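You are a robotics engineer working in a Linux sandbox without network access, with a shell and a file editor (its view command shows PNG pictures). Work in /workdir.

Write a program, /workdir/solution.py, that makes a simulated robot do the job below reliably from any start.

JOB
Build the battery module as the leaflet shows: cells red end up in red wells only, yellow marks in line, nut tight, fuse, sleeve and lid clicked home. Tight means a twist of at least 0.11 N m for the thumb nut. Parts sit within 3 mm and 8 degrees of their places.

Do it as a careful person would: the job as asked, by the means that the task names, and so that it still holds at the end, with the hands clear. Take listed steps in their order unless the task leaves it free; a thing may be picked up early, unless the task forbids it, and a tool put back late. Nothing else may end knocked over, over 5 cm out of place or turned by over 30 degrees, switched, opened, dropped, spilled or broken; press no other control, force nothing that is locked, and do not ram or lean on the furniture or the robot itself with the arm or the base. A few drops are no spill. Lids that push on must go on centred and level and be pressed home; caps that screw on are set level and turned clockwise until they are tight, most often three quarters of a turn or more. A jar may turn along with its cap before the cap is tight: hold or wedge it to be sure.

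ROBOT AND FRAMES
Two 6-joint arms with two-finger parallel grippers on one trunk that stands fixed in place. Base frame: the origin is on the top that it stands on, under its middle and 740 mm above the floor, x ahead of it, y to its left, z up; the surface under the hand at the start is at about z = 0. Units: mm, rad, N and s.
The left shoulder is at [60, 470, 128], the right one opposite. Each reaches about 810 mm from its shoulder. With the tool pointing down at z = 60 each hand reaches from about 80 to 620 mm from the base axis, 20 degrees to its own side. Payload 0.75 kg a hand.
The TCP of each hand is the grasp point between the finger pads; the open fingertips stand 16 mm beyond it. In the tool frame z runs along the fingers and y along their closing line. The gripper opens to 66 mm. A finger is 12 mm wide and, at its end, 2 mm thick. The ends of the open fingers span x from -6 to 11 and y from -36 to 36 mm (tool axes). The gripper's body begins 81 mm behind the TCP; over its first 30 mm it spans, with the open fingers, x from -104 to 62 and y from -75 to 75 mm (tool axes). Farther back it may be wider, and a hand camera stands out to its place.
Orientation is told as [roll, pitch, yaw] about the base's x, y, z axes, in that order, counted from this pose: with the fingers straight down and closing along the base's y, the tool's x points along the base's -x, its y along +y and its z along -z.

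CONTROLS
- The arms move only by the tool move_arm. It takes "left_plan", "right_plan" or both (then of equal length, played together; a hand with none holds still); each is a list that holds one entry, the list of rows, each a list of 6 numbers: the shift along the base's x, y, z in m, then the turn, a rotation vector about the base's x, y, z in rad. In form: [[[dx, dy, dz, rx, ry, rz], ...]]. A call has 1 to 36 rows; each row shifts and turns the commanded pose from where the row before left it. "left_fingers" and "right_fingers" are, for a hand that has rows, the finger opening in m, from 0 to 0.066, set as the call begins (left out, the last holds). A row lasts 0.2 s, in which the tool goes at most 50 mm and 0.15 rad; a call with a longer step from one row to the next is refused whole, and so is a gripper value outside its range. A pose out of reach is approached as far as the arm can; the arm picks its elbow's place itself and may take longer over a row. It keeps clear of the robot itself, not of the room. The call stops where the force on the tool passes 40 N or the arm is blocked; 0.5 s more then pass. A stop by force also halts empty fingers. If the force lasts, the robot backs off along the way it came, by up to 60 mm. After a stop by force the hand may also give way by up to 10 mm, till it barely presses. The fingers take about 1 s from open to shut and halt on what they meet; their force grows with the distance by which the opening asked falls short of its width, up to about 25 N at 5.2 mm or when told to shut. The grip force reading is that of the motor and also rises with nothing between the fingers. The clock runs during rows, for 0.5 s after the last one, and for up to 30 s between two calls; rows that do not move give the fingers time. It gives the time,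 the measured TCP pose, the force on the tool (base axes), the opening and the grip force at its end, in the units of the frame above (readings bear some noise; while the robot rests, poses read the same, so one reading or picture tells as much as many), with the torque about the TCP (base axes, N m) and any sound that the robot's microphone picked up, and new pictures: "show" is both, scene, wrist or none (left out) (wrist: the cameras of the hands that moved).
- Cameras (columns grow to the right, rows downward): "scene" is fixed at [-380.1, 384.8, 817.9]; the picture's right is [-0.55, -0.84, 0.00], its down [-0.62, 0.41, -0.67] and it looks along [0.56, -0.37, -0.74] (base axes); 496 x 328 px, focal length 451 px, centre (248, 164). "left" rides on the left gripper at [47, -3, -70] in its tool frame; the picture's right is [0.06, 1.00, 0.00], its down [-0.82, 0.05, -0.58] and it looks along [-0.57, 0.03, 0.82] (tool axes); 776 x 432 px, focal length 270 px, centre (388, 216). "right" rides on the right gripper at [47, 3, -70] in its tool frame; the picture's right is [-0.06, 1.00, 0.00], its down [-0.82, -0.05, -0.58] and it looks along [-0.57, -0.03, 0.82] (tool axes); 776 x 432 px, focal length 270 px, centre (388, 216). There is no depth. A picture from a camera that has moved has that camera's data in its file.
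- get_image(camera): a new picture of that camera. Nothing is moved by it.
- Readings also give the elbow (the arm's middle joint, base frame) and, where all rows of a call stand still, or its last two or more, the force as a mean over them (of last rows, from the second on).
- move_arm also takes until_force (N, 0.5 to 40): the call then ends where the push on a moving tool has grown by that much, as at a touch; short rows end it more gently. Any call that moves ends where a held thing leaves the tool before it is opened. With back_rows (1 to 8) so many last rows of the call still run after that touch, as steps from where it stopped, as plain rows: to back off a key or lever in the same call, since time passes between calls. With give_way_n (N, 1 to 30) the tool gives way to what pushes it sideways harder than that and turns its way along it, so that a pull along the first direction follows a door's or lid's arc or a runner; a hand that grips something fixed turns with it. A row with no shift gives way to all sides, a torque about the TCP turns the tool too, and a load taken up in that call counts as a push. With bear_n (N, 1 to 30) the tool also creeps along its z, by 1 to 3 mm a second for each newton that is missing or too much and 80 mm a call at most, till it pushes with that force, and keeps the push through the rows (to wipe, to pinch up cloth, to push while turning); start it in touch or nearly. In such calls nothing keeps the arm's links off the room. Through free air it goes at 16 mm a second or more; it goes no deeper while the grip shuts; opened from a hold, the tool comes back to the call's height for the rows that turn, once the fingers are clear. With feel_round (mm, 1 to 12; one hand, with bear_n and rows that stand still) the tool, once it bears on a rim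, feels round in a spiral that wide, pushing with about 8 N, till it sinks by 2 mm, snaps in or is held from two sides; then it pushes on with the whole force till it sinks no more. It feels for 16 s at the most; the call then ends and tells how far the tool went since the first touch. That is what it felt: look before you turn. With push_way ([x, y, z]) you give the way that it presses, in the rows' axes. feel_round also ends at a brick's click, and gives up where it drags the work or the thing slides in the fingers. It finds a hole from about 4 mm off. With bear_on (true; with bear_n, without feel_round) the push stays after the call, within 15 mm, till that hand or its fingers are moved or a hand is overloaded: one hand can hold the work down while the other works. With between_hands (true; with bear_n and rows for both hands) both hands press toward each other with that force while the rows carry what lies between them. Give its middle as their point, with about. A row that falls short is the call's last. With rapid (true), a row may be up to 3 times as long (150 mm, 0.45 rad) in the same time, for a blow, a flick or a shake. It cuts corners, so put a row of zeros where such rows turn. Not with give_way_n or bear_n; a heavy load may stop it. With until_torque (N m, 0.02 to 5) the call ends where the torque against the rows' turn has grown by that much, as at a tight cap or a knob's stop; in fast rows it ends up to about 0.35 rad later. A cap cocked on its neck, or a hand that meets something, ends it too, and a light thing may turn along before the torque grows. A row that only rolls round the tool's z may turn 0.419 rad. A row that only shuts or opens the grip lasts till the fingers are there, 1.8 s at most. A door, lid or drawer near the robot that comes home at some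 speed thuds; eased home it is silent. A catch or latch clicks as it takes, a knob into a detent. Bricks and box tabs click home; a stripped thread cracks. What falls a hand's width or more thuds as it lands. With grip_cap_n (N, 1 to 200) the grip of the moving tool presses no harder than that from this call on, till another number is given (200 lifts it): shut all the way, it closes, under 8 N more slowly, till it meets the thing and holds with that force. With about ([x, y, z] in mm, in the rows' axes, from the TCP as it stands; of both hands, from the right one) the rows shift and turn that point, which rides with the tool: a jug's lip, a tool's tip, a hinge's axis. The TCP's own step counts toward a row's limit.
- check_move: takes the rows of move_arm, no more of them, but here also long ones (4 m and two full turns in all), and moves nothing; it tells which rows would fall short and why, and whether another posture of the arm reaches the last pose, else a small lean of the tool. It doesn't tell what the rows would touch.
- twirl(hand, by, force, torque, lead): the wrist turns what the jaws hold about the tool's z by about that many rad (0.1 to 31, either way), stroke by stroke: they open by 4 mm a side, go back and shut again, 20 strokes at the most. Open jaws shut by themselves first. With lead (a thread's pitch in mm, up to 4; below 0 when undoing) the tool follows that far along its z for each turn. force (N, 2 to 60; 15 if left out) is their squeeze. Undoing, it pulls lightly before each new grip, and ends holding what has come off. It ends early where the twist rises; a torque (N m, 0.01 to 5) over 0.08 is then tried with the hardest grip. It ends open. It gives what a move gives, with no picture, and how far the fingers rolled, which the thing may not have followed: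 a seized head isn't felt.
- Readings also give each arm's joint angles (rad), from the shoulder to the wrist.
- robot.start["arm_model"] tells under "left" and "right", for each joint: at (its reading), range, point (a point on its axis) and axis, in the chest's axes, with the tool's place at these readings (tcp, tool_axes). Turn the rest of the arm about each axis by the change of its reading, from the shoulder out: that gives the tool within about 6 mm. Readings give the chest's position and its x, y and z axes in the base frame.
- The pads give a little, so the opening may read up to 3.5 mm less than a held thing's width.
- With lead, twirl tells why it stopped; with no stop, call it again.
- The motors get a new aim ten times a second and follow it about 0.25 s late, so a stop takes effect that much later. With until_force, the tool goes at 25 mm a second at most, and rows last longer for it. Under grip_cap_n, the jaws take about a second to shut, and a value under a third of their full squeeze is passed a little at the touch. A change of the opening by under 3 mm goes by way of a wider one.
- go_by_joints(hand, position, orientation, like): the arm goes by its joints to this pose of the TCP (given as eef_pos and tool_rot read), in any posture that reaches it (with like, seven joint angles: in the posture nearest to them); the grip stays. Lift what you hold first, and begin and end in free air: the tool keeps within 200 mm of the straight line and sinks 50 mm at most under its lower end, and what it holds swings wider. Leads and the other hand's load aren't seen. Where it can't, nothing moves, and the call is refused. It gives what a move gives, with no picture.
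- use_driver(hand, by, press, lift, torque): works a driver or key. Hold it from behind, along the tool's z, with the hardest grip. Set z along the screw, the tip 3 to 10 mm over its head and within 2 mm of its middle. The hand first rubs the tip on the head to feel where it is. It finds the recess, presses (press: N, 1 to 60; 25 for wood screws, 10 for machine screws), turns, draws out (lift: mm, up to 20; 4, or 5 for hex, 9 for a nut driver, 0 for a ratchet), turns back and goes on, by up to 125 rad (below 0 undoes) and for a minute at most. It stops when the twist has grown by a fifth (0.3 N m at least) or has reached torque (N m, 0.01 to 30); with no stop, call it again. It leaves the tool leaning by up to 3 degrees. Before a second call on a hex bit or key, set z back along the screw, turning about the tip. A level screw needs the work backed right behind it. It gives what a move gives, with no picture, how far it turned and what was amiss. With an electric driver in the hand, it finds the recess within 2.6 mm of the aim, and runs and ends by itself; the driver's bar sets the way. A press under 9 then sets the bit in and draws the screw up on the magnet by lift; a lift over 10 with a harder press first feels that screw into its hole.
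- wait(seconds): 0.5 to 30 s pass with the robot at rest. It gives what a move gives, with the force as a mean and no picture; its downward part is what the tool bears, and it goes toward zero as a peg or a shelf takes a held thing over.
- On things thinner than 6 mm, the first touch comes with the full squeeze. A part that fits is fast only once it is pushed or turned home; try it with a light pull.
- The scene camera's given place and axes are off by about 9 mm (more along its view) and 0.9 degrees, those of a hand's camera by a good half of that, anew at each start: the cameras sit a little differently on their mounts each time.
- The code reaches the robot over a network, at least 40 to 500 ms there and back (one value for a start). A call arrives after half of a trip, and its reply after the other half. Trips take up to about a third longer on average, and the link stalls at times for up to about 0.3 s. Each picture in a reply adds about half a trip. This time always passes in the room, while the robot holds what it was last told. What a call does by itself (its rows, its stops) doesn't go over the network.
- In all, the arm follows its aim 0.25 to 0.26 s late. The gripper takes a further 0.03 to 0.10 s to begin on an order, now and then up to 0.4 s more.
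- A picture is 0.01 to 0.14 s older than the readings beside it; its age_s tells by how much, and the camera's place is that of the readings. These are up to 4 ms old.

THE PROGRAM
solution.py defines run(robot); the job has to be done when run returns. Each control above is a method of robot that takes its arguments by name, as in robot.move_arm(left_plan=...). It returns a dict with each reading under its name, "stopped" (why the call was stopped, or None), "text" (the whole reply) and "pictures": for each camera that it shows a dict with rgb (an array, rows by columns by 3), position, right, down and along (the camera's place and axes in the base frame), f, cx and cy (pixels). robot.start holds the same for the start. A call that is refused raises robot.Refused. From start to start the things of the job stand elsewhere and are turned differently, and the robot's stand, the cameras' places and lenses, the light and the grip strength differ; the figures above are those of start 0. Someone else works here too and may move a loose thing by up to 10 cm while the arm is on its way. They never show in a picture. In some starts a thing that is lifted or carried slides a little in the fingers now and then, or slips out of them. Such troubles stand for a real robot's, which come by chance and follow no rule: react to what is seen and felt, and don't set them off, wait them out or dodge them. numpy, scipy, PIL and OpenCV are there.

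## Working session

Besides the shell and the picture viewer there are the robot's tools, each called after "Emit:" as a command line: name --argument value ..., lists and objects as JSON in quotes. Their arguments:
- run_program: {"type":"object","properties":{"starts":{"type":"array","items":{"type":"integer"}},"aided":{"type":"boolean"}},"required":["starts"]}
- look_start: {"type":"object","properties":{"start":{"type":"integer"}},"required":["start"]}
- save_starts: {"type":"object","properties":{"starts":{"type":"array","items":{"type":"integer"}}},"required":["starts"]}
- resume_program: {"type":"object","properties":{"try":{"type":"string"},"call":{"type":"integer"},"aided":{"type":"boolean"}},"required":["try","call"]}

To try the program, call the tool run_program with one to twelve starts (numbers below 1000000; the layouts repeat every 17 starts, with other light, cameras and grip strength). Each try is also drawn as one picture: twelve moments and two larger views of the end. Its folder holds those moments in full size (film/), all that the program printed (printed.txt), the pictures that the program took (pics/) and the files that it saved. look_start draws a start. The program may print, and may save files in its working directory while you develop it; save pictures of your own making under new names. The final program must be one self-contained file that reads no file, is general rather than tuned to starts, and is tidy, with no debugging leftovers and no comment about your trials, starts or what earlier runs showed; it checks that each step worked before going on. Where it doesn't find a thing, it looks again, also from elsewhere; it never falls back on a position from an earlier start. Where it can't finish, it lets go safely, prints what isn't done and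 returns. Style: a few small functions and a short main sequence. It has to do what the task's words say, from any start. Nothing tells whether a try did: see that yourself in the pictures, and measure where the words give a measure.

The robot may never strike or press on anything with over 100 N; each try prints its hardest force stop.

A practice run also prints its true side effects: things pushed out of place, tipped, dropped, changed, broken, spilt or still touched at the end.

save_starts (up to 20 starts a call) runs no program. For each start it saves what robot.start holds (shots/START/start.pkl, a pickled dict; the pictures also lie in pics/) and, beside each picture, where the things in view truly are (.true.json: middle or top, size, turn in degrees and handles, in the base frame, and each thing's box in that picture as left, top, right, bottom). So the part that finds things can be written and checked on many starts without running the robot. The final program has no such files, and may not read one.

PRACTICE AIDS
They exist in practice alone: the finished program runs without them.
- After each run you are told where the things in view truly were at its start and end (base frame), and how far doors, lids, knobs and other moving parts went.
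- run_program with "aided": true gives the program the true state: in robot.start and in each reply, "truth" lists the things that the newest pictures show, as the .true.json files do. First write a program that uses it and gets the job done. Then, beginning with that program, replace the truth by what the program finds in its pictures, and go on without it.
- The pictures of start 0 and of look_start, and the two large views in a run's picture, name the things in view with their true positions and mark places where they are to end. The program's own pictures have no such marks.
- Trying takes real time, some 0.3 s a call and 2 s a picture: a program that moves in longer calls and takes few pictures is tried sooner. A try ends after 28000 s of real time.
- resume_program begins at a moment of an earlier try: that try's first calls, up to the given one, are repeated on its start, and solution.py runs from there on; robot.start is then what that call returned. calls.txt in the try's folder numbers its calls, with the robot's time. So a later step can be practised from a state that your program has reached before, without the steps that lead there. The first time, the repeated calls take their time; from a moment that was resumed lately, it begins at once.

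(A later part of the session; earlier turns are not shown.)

Emit:
run_program --starts '[100,101,102,103,104,105,106,107,108,109,110,111]' --aided false

```text
start 100: the program ran to its end; ended at 1434 s after 747 calls; force stops 0; side effects: none; picture: runs/058_start100/film.png
truly, at the start (base frame, mm): battery cell middle [132.0, 272.0, 35.0], turned -57.0 degrees; battery cell middle [314.0, 390.0, 43.0], turned -88.0 degrees; battery cell middle [364.0, 442.0, 43.0], turned -88.0 degrees; battery cell middle [316.0, 340.0, 43.0], turned -88.0 degrees; battery cell middle [368.0, 342.0, 43.0], turned -88.0 degrees; battery cell middle [153.0, 154.0, 35.0], turned -39.0 degrees; battery cell middle [366.0, 392.0, 43.0], turned -88.0 degrees; link plate middle [277.0, -38.0, 25.0], turned -16.0 degrees; contact pillar middle [54.0, 93.0, 8.0], turned 164.0 degrees; contact pillar middle [351.0, 23.0, 8.0], turned 172.0 degrees; control board middle [314.0, -254.0, 12.0], turned -163.0 degrees; thumb nut middle [189.0, -250.0, 18.0], turned -38.0 degrees; pink fuse middle [364.0, -43.0, 12.0], turned -153.0 degrees; module sleeve middle [460.0, -32.0, 68.0], turned -50.0 degrees; module lid middle [462.0, -197.0, 8.0], turned -118.0 degrees; ring binder middle [660.0, -500.0, 159.0], turned -88.0 degrees
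truly, at the end (base frame, mm): module sleeve middle [285.0, 100.0, 93.0], turned -92.0 degrees; module lid middle [285.0, 100.0, 161.0], turned -91.0 degrees; cell board middle [338.0, 366.0, 11.0], turned -87.0 degrees; leaflet middle [518.0, 272.0, 133.0], turned -93.0 degrees; parts board middle [217.0, -198.0, 8.0], turned -80.0 degrees; ring binder middle [660.0, -500.0, 159.0], turned -88.0 degrees; module foot middle [281.0, 100.0, 31.0], turned -90.0 degrees; pencil middle [693.0, -344.0, 89.0], turned -29.0 degrees; pen middle [696.0, -375.0, 75.0], turned 29.0 degrees

start 101: the program ran to its end; ended at 1573 s after 809 calls; force stops 0; side effects: none; picture: runs/058_start101/film.png
truly, at the start (base frame, mm): battery cell middle [264.0, 451.0, 35.0], turned 73.0 degrees; battery cell middle [336.0, 301.0, 43.0], turned -99.0 degrees; battery cell middle [395.0, 342.0, 43.0], turned -99.0 degrees; battery cell middle [329.0, 251.0, 43.0], turned -99.0 degrees; battery cell middle [380.0, 244.0, 43.0], turned -99.0 degrees; battery cell middle [165.0, 168.0, 35.0], turned -140.0 degrees; battery cell middle [388.0, 293.0, 43.0], turned -99.0 degrees; link plate middle [414.0, 34.0, 25.0], turned -178.0 degrees; contact pillar middle [239.0, -186.0, 6.0], turned 2.0 degrees; contact pillar middle [156.0, 69.0, 8.0], turned 27.0 degrees; control board middle [292.0, -364.0, 18.0], turned 47.0 degrees; thumb nut middle [191.0, -252.0, 10.0], turned -68.0 degrees; pink fuse middle [286.0, -208.0, 20.0], turned -45.0 degrees; module sleeve middle [383.0, -90.0, 68.0], turned 103.0 degrees; module lid middle [455.0, -277.0, 8.0], turned 143.0 degrees; ring binder middle [660.0, -550.0, 159.0], turned -88.0 degrees
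truly, at the end (base frame, mm): battery cell middle [285.0, 25.0, 60.0], turned 151.0 degrees; battery cell middle [286.0, 74.0, 60.0], turned -141.0 degrees; battery cell middle [264.0, 63.0, 60.0], turned -97.0 degrees; battery cell middle [264.0, 38.0, 60.0], turned -109.0 degrees; link plate middle [285.0, 50.0, 110.0], turned -90.0 degrees; contact pillar middle [264.0, 51.0, 107.0], turned 22.0 degrees; control board middle [286.0, 50.0, 122.0], turned -91.0 degrees; thumb nut middle [285.0, 50.0, 133.0], turned -43.0 degrees; pink fuse middle [285.0, 23.0, 135.0], turned -91.0 degrees; module sleeve middle [285.0, 50.0, 93.0], turned -94.0 degrees; module lid middle [285.0, 50.0, 161.0], turned -96.0 degrees; cell board middle [351.0, 276.0, 11.0], turned -97.0 degrees; parts board middle [303.0, -272.0, 8.0], turned -75.0 degrees; ring binder middle [660.0, -550.0, 159.0], turned -88.0 degrees; leaflet middle [574.0, 160.0, 133.0], turned -91.0 degrees; pencil middle [693.0, -394.0, 89.0], turned -29.0 degrees

start 102: the program ran to its end; ended at 1407 s after 747 calls; force stops 0; side effects: none; picture: runs/058_start102/film.png
truly, at the start (base frame, mm): battery cell middle [82.0, 242.0, 35.0], turned -32.0 degrees; battery cell middle [245.0, 208.0, 43.0], turned -58.0 degrees; battery cell middle [263.0, 278.0, 43.0], turned -58.0 degrees; battery cell middle [272.0, 166.0, 43.0], turned -58.0 degrees; battery cell middle [316.0, 193.0, 43.0], turned -58.0 degrees; battery cell middle [105.0, 27.0, 35.0], turned -120.0 degrees; battery cell middle [289.0, 236.0, 43.0], turned -58.0 degrees; link plate middle [76.0, -181.0, 25.0], turned 12.0 degrees; contact pillar middle [343.0, 54.0, 8.0], turned 147.0 degrees; control board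 middle [304.0, -422.0, 8.0], turned -164.0 degrees; thumb nut middle [119.0, -331.0, 10.0], turned 142.0 degrees; pink fuse middle [443.0, -184.0, 12.0], turned -112.0 degrees; module sleeve middle [329.0, -214.0, 68.0], turned -82.0 degrees; module lid middle [388.0, -405.0, 8.0], turned 49.0 degrees; module foot middle [231.0, -50.0, 31.0], turned -90.0 degrees; leaflet middle [543.0, 77.0, 133.0], turned -81.0 degrees
truly, at the end (base frame, mm): module sleeve middle [235.0, -50.0, 93.0], turned -90.0 degrees; module lid middle [235.0, -50.0, 161.0], turned 91.0 degrees; parts board middle [210.0, -345.0, 8.0], turned -90.0 degrees; cell board middle [279.0, 203.0, 11.0], turned -57.0 degrees; ring binder middle [610.0, -650.0, 159.0], turned -88.0 degrees; pencil middle [643.0, -494.0, 89.0], turned -29.0 degrees; pen middle [646.0, -525.0, 75.0], turned 29.0 degrees; marker pen middle [673.0, -493.0, 72.0], turned 17.0 degrees; pen middle [669.0, -538.0, 75.0], turned 91.0 degrees; pen pot middle [670.0, -510.0, 49.0], turned -90.0 degrees; pen middle [695.0, -496.0, 75.0], turned -152.0 degrees

start 103: the program ran to its end; ended at 1330 s after 828 calls; force stops 0; side effects: none; picture: runs/058_start103/film.png
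truly, at the start (base frame, mm): battery cell middle [152.0, 289.0, 35.0], turned 97.0 degrees; battery cell middle [106.0, 194.0, 35.0], turned -45.0 degrees; battery cell middle [365.0, 301.0, 43.0], turned -100.0 degrees; battery cell middle [296.0, 211.0, 43.0], turned -100.0 degrees; battery cell middle [348.0, 202.0, 43.0], turned -100.0 degrees; battery cell middle [127.0, -5.0, 35.0], turned -151.0 degrees; battery cell middle [356.0, 251.0, 43.0], turned -100.0 degrees; link plate middle [238.0, -84.0, 25.0], turned -3.0 degrees; contact pillar middle [223.0, -166.0, 16.0], turned 155.0 degrees; control board middle [375.0, -239.0, 23.0], turned -49.0 degrees; pink fuse middle [309.0, -259.0, 6.0], turned 147.0 degrees; module sleeve middle [386.0, -95.0, 68.0], turned -88.0 degrees; module lid middle [381.0, -242.0, 8.0], turned -49.0 degrees; module foot middle [281.0, 50.0, 31.0], turned -90.0 degrees; cell board middle [326.0, 231.0, 11.0], turned -100.0 degrees; parts board middle [224.0, -237.0, 8.0], turned -78.0 degrees
truly, at the end (base frame, mm): module sleeve middle [284.0, 50.0, 93.0], turned -93.0 degrees; module lid middle [285.0, 50.0, 161.0], turned -93.0 degrees; cell board middle [321.0, 236.0, 11.0], turned -100.0 degrees; parts board middle [224.0, -237.0, 8.0], turned -78.0 degrees; ring binder middle [660.0, -550.0, 159.0], turned -88.0 degrees; leaflet middle [585.0, 172.0, 133.0], turned -101.0 degrees; pencil middle [693.0, -394.0, 89.0], turned -29.0 degrees; pen middle [696.0, -425.0, 75.0], turned 29.0 degrees

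start 104: the program ran to its end; ended at 1263 s after 740 calls; force stops 0; side effects: none; picture: runs/058_start104/film.png
truly, at the start (base frame, mm): battery cell middle [174.0, 366.0, 35.0], turned -21.0 degrees; battery cell middle [298.0, 312.0, 43.0], turned -95.0 degrees; battery cell middle [354.0, 356.0, 43.0], turned -95.0 degrees; battery cell middle [127.0, 243.0, 35.0], turned 123.0 degrees; battery cell middle [345.0, 257.0, 43.0], turned -95.0 degrees; battery cell middle [189.0, 33.0, 35.0], turned 134.0 degrees; battery cell middle [349.0, 307.0, 43.0], turned -95.0 degrees; link plate middle [166.0, 154.0, 25.0], turned 106.0 degrees; contact pillar middle [140.0, -324.0, 6.0], turned -19.0 degrees; contact pillar middle [190.0, -114.0, 6.0], turned -11.0 degrees; control board middle [488.0, -248.0, 16.0], turned -145.0 degrees; thumb nut middle [92.0, -16.0, 10.0], turned -157.0 degrees; pink fuse middle [362.0, -301.0, 12.0], turned -164.0 degrees; module sleeve middle [373.0, -83.0, 68.0], turned -70.0 degrees; module lid middle [441.0, -206.0, 8.0], turned -75.0 degrees; ring binder middle [660.0, -550.0, 159.0], turned -88.0 degrees
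truly, at the end (base frame, mm): module sleeve middle [285.0, 50.0, 93.0], turned -91.0 degrees; module lid middle [285.0, 50.0, 161.0], turned 90.0 degrees; cell board middle [316.0, 287.0, 11.0], turned -95.0 degrees; parts board middle [187.0, -227.0, 8.0], turned -109.0 degrees; ring binder middle [660.0, -550.0, 159.0], turned -88.0 degrees; leaflet middle [602.0, 201.0, 133.0], turned -98.0 degrees; pencil middle [693.0, -394.0, 89.0], turned -29.0 degrees; pen middle [696.0, -425.0, 75.0], turned 29.0 degrees

start 105: the program ran to its end; ended at 1341 s after 711 calls; force stops 0; side effects: none; picture: runs/058_start105/film.png
truly, at the start (base frame, mm): battery cell middle [60.0, 288.0, 35.0], turned 179.0 degrees; battery cell middle [247.0, 250.0, 43.0], turned -77.0 degrees; battery cell middle [287.0, 311.0, 43.0], turned -77.0 degrees; battery cell middle [259.0, 201.0, 43.0], turned -77.0 degrees; battery cell middle [309.0, 213.0, 43.0], turned -77.0 degrees; battery cell middle [146.0, -65.0, 35.0], turned -111.0 degrees; battery cell middle [298.0, 262.0, 43.0], turned -77.0 degrees; link plate middle [28.0, 137.0, 25.0], turned 65.0 degrees; control board middle [204.0, -362.0, 16.0], turned 2.0 degrees; thumb nut middle [440.0, -373.0, 10.0], turned 86.0 degrees; pink fuse middle [153.0, 29.0, 12.0], turned -116.0 degrees; module sleeve middle [429.0, -135.0, 68.0], turned 166.0 degrees; module lid middle [416.0, -249.0, 8.0], turned -89.0 degrees; module foot middle [231.0, 0.0, 31.0], turned -90.0 degrees; cell board middle [278.0, 232.0, 11.0], turned -77.0 degrees; leaflet middle [542.0, 166.0, 133.0], turned -93.0 degrees
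truly, at the end (base frame, mm): module sleeve middle [235.0, 0.0, 93.0], turned -90.0 degrees; module lid middle [235.0, 0.0, 161.0], turned -90.0 degrees; parts board middle [223.0, -264.0, 8.0], turned -89.0 degrees; cell board middle [274.0, 235.0, 11.0], turned -76.0 degrees; ring binder middle [610.0, -600.0, 159.0], turned -88.0 degrees; pencil middle [643.0, -444.0, 89.0], turned -29.0 degrees; pen middle [646.0, -475.0, 75.0], turned 29.0 degrees; leaflet middle [542.0, 166.0, 133.0], turned -93.0 degrees; pen middle [669.0, -488.0, 75.0], turned 91.0 degrees; marker pen middle [673.0, -443.0, 72.0], turned 17.0 degrees; pen pot middle [670.0, -460.0, 49.0], turned -90.0 degrees; pencil middle [698.0, -476.0, 89.0], turned 150.0 degrees; pen middle [695.0, -446.0, 75.0], turned -152.0 degrees

start 106: the program ran to its end; ended at 1358 s after 787 calls; force stops 0; side effects: none; picture: runs/058_start106/film.png
truly, at the start (base frame, mm): battery cell middle [114.0, 324.0, 35.0], turned 66.0 degrees; battery cell middle [345.0, 283.0, 43.0], turned -110.0 degrees; battery cell middle [411.0, 312.0, 43.0], turned -110.0 degrees; battery cell middle [328.0, 236.0, 43.0], turned -110.0 degrees; battery cell middle [377.0, 218.0, 43.0], turned -110.0 degrees; battery cell middle [178.0, 83.0, 35.0], turned 96.0 degrees; battery cell middle [394.0, 265.0, 43.0], turned -110.0 degrees; link plate middle [248.0, -146.0, 25.0], turned -2.0 degrees; contact pillar middle [368.0, -396.0, 8.0], turned 122.0 degrees; control board middle [486.0, -256.0, 23.0], turned -48.0 degrees; thumb nut middle [163.0, 12.0, 10.0], turned -96.0 degrees; pink fuse middle [185.0, -248.0, 12.0], turned -65.0 degrees; module sleeve middle [407.0, -108.0,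 68.0], turned -7.0 degrees; module lid middle [494.0, -255.0, 8.0], turned -146.0 degrees; module foot middle [281.0, 0.0, 31.0], turned -90.0 degrees; cell board middle [361.0, 250.0, 11.0], turned -110.0 degrees
truly, at the end (base frame, mm): link plate middle [283.0, 0.0, 110.0], turned -90.0 degrees; control board middle [283.0, 0.0, 122.0], turned -92.0 degrees; thumb nut middle [283.0, 0.0, 133.0], turned -133.0 degrees; pink fuse middle [282.0, -27.0, 135.0], turned -94.0 degrees; module sleeve middle [284.0, 0.0, 93.0], turned -92.0 degrees; module lid middle [284.0, 0.0, 161.0], turned -93.0 degrees; parts board middle [260.0, -295.0, 8.0], turned -90.0 degrees; cell board middle [356.0, 254.0, 11.0], turned -109.0 degrees; ring binder middle [660.0, -600.0, 159.0], turned -88.0 degrees; pencil middle [693.0, -444.0, 89.0], turned -29.0 degrees; pen middle [696.0, -475.0, 75.0], turned 29.0 degrees

start 107: the program ran to its end; ended at 1224 s after 718 calls; force stops 0; side effects: none; picture: runs/058_start107/film.png
truly, at the start (base frame, mm): battery cell middle [216.0, 130.0, 35.0], turned -114.0 degrees; battery cell middle [295.0, 60.0, 43.0], turned -86.0 degrees; battery cell middle [344.0, 114.0, 43.0], turned -86.0 degrees; battery cell middle [72.0, -85.0, 35.0], turned -143.0 degrees; battery cell middle [351.0, 14.0, 43.0], turned -86.0 degrees; battery cell middle [71.0, -221.0, 35.0], turned -19.0 degrees; battery cell middle [347.0, 64.0, 43.0], turned -86.0 degrees; link plate middle [161.0, -285.0, 25.0], turned 83.0 degrees; contact pillar middle [424.0, -153.0, 8.0], turned 123.0 degrees; contact pillar middle [332.0, -167.0, 8.0], turned 138.0 degrees; control board middle [443.0, -425.0, 18.0], turned -110.0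 degrees; thumb nut middle [192.0, -589.0, 10.0], turned -119.0 degrees; pink fuse middle [375.0, -129.0, 12.0], turned -150.0 degrees; module sleeve middle [376.0, -316.0, 68.0], turned -97.0 degrees; module lid middle [493.0, -441.0, 8.0], turned 84.0 degrees; cell board middle [323.0, 37.0, 11.0], turned -86.0 degrees
truly, at the end (base frame, mm): module sleeve middle [235.0, -150.0, 93.0], turned -90.0 degrees; module lid middle [235.0, -150.0, 161.0], turned 90.0 degrees; parts board middle [210.0, -445.0, 8.0], turned -90.0 degrees; module foot middle [231.0, -150.0, 31.0], turned -90.0 degrees; pencil middle [643.0, -594.0, 89.0], turned -29.0 degrees; pen middle [646.0, -625.0, 75.0], turned 29.0 degrees; ring binder middle [610.0, -750.0, 159.0], turned -88.0 degrees; marker pen middle [673.0, -593.0, 72.0], turned 17.0 degrees

start 108: the program ran to its end; ended at 1439 s after 775 calls; force stops 0; side effects: none; picture: runs/058_start108/film.png
truly, at the start (base frame, mm): battery cell middle [159.0, 250.0, 35.0], turned 174.0 degrees; battery cell middle [267.0, 267.0, 43.0], turned -109.0 degrees; battery cell middle [333.0, 297.0, 43.0], turned -109.0 degrees; battery cell middle [251.0, 220.0, 43.0], turned -109.0 degrees; battery cell middle [300.0, 203.0, 43.0], turned -109.0 degrees; battery cell middle [391.0, -28.0, 35.0], turned 128.0 degrees; battery cell middle [316.0, 250.0, 43.0], turned -109.0 degrees; link plate middle [130.0, -77.0, 25.0], turned -97.0 degrees; contact pillar middle [251.0, -114.0, 8.0], turned -150.0 degrees; contact pillar middle [482.0, -241.0, 8.0], turned -123.0 degrees; control board middle [173.0, -303.0, 8.0], turned -90.0 degrees; thumb nut middle [202.0, -443.0, 10.0], turned -24.0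 degrees; pink fuse middle [339.0, -419.0, 12.0], turned -128.0 degrees; module sleeve middle [440.0, -110.0, 68.0], turned -99.0 degrees; module lid middle [409.0, -332.0, 8.0], turned -53.0 degrees; module foot middle [281.0, 0.0, 31.0], turned -90.0 degrees
truly, at the end (base frame, mm): module sleeve middle [285.0, 0.0, 93.0], turned -94.0 degrees; module lid middle [285.0, 0.0, 161.0], turned 87.0 degrees; parts board middle [260.0, -295.0, 8.0], turned -90.0 degrees; cell board middle [278.0, 239.0, 11.0], turned -108.0 degrees; ring binder middle [660.0, -600.0, 159.0], turned -88.0 degrees; pencil middle [693.0, -444.0, 89.0], turned -29.0 degrees; pen middle [696.0, -475.0, 75.0], turned 29.0 degrees

start 109: the program ran to its end; ended at 1702 s after 908 calls; force stops 0; side effects: none; picture: runs/058_start109/film.png
truly, at the start (base frame, mm): battery cell middle [194.0, 124.0, 35.0], turned 136.0 degrees; battery cell middle [336.0, 191.0, 43.0], turned -106.0 degrees; battery cell middle [400.0, 224.0, 43.0], turned -106.0 degrees; battery cell middle [322.0, 143.0, 43.0], turned -106.0 degrees; battery cell middle [372.0, 128.0, 43.0], turned -106.0 degrees; battery cell middle [228.0, 14.0, 35.0], turned -132.0 degrees; battery cell middle [386.0, 176.0, 43.0], turned -106.0 degrees; link plate middle [47.0, -123.0, 25.0], turned 21.0 degrees; contact pillar middle [141.0, -50.0, 8.0], turned 127.0 degrees; contact pillar middle [392.0, -238.0, 8.0], turned -38.0 degrees; control board middle [307.0, -549.0, 8.0], turned 168.0 degrees; thumb nut middle [176.0, -114.0, 10.0], turned -40.0 degrees; pink fuse middle [218.0, -465.0, 20.0], turned -174.0 degrees; module sleeve middle [305.0, -240.0, 68.0], turned 77.0 degrees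; cell board middle [354.0, 159.0, 11.0], turned -106.0 degrees; module foot middle [281.0, -100.0, 31.0], turned -90.0 degrees
truly, at the end (base frame, mm): module sleeve middle [284.0, -100.0, 93.0], turned -89.0 degrees; module lid middle [284.0, -100.0, 161.0], turned -90.0 degrees; parts board middle [246.0, -430.0, 8.0], turned -82.0 degrees; cell board middle [351.0, 162.0, 11.0], turned -105.0 degrees; module foot middle [280.0, -100.0, 31.0], turned -91.0 degrees; pencil middle [693.0, -544.0, 89.0], turned -29.0 degrees; ring binder middle [660.0, -700.0, 159.0], turned -88.0 degrees

start 110: the program ran to its end; ended at 1224 s after 756 calls; force stops 0; side effects: none; picture: runs/058_start110/film.png
truly, at the start (base frame, mm): battery cell middle [198.0, 259.0, 35.0], turned -115.0 degrees; battery cell middle [326.0, 245.0, 43.0], turned -103.0 degrees; battery cell middle [388.0, 282.0, 43.0], turned -103.0 degrees; battery cell middle [314.0, 196.0, 43.0], turned -103.0 degrees; battery cell middle [365.0, 184.0, 43.0], turned -103.0 degrees; battery cell middle [112.0, 24.0, 35.0], turned 97.0 degrees; battery cell middle [376.0, 233.0, 43.0], turned -103.0 degrees; link plate middle [169.0, -72.0, 25.0], turned 2.0 degrees; contact pillar middle [296.0, -106.0, 8.0], turned -26.0 degrees; contact pillar middle [417.0, -204.0, 8.0], turned 46.0 degrees; control board middle [531.0, -246.0, 23.0], turned -107.0 degrees; thumb nut middle [439.0, -322.0, 10.0], turned 99.0 degrees; pink fuse middle [255.0, -113.0, 12.0], turned -103.0 degrees; module sleeve middle [432.0, -21.0, 68.0], turned -4.0 degrees; module lid middle [528.0, -245.0, 8.0], turned 31.0 degrees; module foot middle [281.0, 0.0, 31.0], turned -90.0 degrees
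truly, at the end (base frame, mm): link plate middle [286.0, 0.0, 110.0], turned -90.0 degrees; control board middle [286.0, 0.0, 122.0], turned -91.0 degrees; thumb nut middle [286.0, 0.0, 133.0], turned 109.0 degrees; pink fuse middle [285.0, -27.0, 135.0], turned -92.0 degrees; module sleeve middle [285.0, 0.0, 93.0], turned -91.0 degrees; module lid middle [285.0, -1.0, 161.0], turned 89.0 degrees; parts board middle [260.0, -295.0, 8.0], turned -90.0 degrees; cell board middle [340.0, 218.0, 11.0], turned -102.0 degrees; ring binder middle [660.0, -600.0, 159.0], turned -88.0 degrees; pencil middle [693.0, -444.0, 89.0], turned -29.0 degrees; pen middle [696.0, -475.0, 75.0], turned 29.0 degrees

start 111: the program ran to its end; ended at 1322 s after 796 calls; force stops 0; side effects: none; picture: runs/058_start111/film.png
truly, at the start (base frame, mm): battery cell middle [65.0, 239.0, 35.0], turned -16.0 degrees; battery cell middle [62.0, 83.0, 35.0], turned -37.0 degrees; battery cell middle [223.0, 264.0, 43.0], turned -65.0 degrees; battery cell middle [218.0, 151.0, 43.0], turned -65.0 degrees; battery cell middle [265.0, 173.0, 43.0], turned -65.0 degrees; battery cell middle [76.0, -133.0, 35.0], turned -134.0 degrees; battery cell middle [244.0, 219.0, 43.0], turned -65.0 degrees; link plate middle [-36.0, -192.0, 25.0], turned -129.0 degrees; contact pillar middle [403.0, -274.0, 8.0], turned -61.0 degrees; control board middle [373.0, -386.0, 20.0], turned -45.0 degrees; thumb nut middle [251.0, -487.0, 10.0], turned 123.0 degrees; pink fuse middle [260.0, -364.0, 12.0], turned 104.0 degrees; module sleeve middle [287.0, -167.0, 68.0], turned -20.0 degrees; module lid middle [335.0, -413.0, 8.0], turned -86.0 degrees; cell board middle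 [231.0, 185.0, 11.0], turned -65.0 degrees; module foot middle [181.0, -50.0, 31.0], turned -90.0 degrees
truly, at the end (base frame, mm): module sleeve middle [185.0, -50.0, 93.0], turned -92.0 degrees; module lid middle [185.0, -50.0, 161.0], turned -92.0 degrees; parts board middle [160.0, -345.0, 8.0], turned -90.0 degrees; pencil middle [593.0, -494.0, 89.0], turned -29.0 degrees; ring binder middle [560.0, -650.0, 159.0], turned -88.0 degrees; pen middle [596.0, -525.0, 75.0], turned 29.0 degrees; cell board middle [229.0, 189.0, 11.0], turned -64.0 degrees; marker pen middle [623.0, -493.0, 72.0], turned 17.0 degrees; pen middle [619.0, -538.0, 75.0], turned 91.0 degrees; pen middle [645.0, -496.0, 75.0], turned -152.0 degrees; pen pot middle [620.0, -510.0, 49.0], turned -90.0 degrees; pencil middle [648.0, -526.0, 89.0], turned 150.0 degrees
```

```bash
cd /workdir && ls runs/058_start100 && for d in runs/058_*; do echo $d $(wc -c < $d/printed.txt) $(ls $d/pics | wc -l); done; head -20 runs/058_start101/calls.txt; tail -5 runs/058_start101/calls.txt; cp solution.py tmp/final_058.py
```

```text
calls.txt
film
film.png
pics
printed.txt
solution.py
runs/058_start100 0 280
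runs/058_start101 0 300
runs/058_start102 0 288
runs/058_start103 0 350
runs/058_start104 0 292
runs/058_start105 0 282
runs/058_start106 0 326
runs/058_start107 0 284
runs/058_start108 0 328
runs/058_start109 0 402
runs/058_start110 0 320
runs/058_start111 0 326
1 5.2 s move_arm
2 5.6 s get_image
3 10.8 s move_arm
4 11.2 s get_image
5 13.5 s move_arm
6 13.8 s get_image
7 18.9 s move_arm
8 19.4 s get_image
9 21.6 s move_arm
10 22.0 s get_image
11 26.8 s move_arm
12 27.1 s get_image
13 29.4 s move_arm
14 29.8 s get_image
15 34.4 s move_arm
16 34.7 s get_image
17 40.4 s move_arm
18 40.9 s get_image
19 46.1 s move_arm
20 46.5 s get_image
805 1563.3 s move_arm
806 1564.8 s move_arm
807 1566.6 s move_arm
808 1568.0 s move_arm
809 1572.5 s move_arm
```

View /workdir/runs/058_start101/film.png

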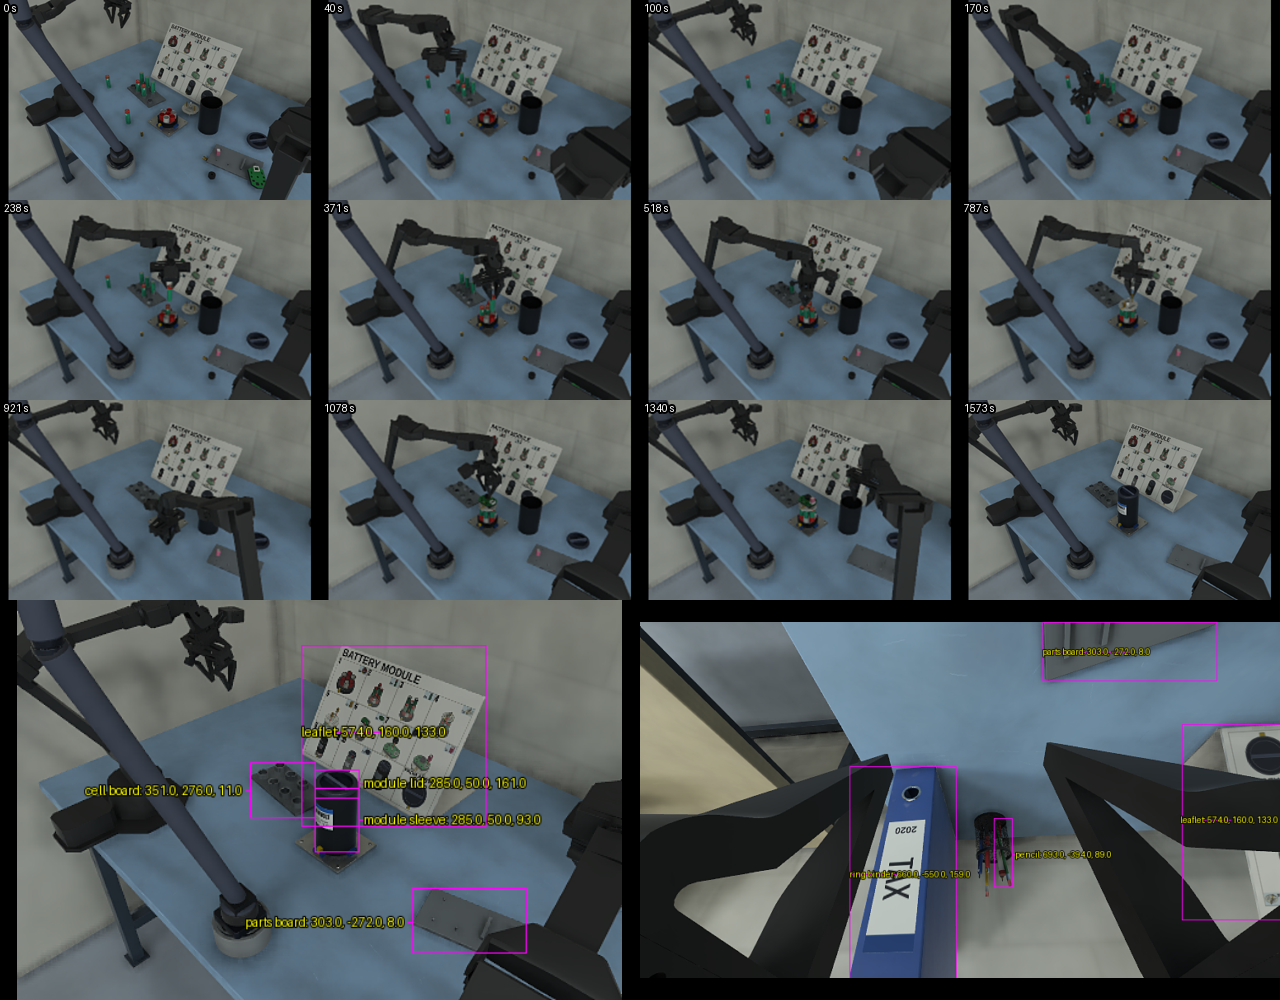

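```bash
cd /workdir && ls runs/058_start109/pics | head -8; ls runs/058_start109/film; cat runs/058_start109/pics/$(ls runs/058_start109/pics | grep json | tail -1); echo; python3 - <<'EOF'
import glob,re
for d in sorted(glob.glob('runs/058_*')):
    c=[l.split() for l in open(d+'/calls.txt')]
    s=''.join('i' if x[3]=='get_image' else 'm' for x in c)
    print(d,[(m.start()+1,c[m.start()][1],len(m.group())//2) for m in re.finditer('(mi){9,}',s)])
EOF
```

```text
000_left.json
000_left.png
000_right.json
000_right.png
000_scene.json
000_scene.png
003_right.json
003_right.png
00_0s.png
01_38s.png
02_93s.png
03_167s.png
04_232s.png
05_389s.png
06_561s.png
07_894s.png
08_1050s.png
09_1227s.png
10_1510s.png
11_1702s.png
{"position": [283.9, -148.5, 259.3], "right": [-0.9989, -0.0344, -0.0326], "down": [-0.0466, 0.8388, 0.5425], "along": [0.0087, 0.5434, -0.8395], "f": 270.4, "cx": 388.0, "cy": 216.0, "age_s": 0.029}
runs/058_start100 [(1, '5.2', 31)]
runs/058_start101 [(1, '5.2', 32)]
runs/058_start102 [(1, '5.2', 32)]
runs/058_start103 [(1, '5.0', 33), (191, '302.8', 25)]
runs/058_start104 [(1, '5.0', 33)]
runs/058_start105 [(1, '5.1', 32)]
runs/058_start106 [(1, '5.1', 33), (655, '1138.6', 23)]
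runs/058_start107 [(1, '5.1', 29)]
runs/058_start108 [(1, '5.1', 32), (466, '807.9', 25)]
runs/058_start109 [(1, '5.1', 29), (112, '232.0', 23), (186, '394.2', 23)]
runs/058_start110 [(1, '5.0', 32), (658, '1063.6', 23)]
runs/058_start111 [(1, '5.0', 31), (72, '163.0', 24)]
```

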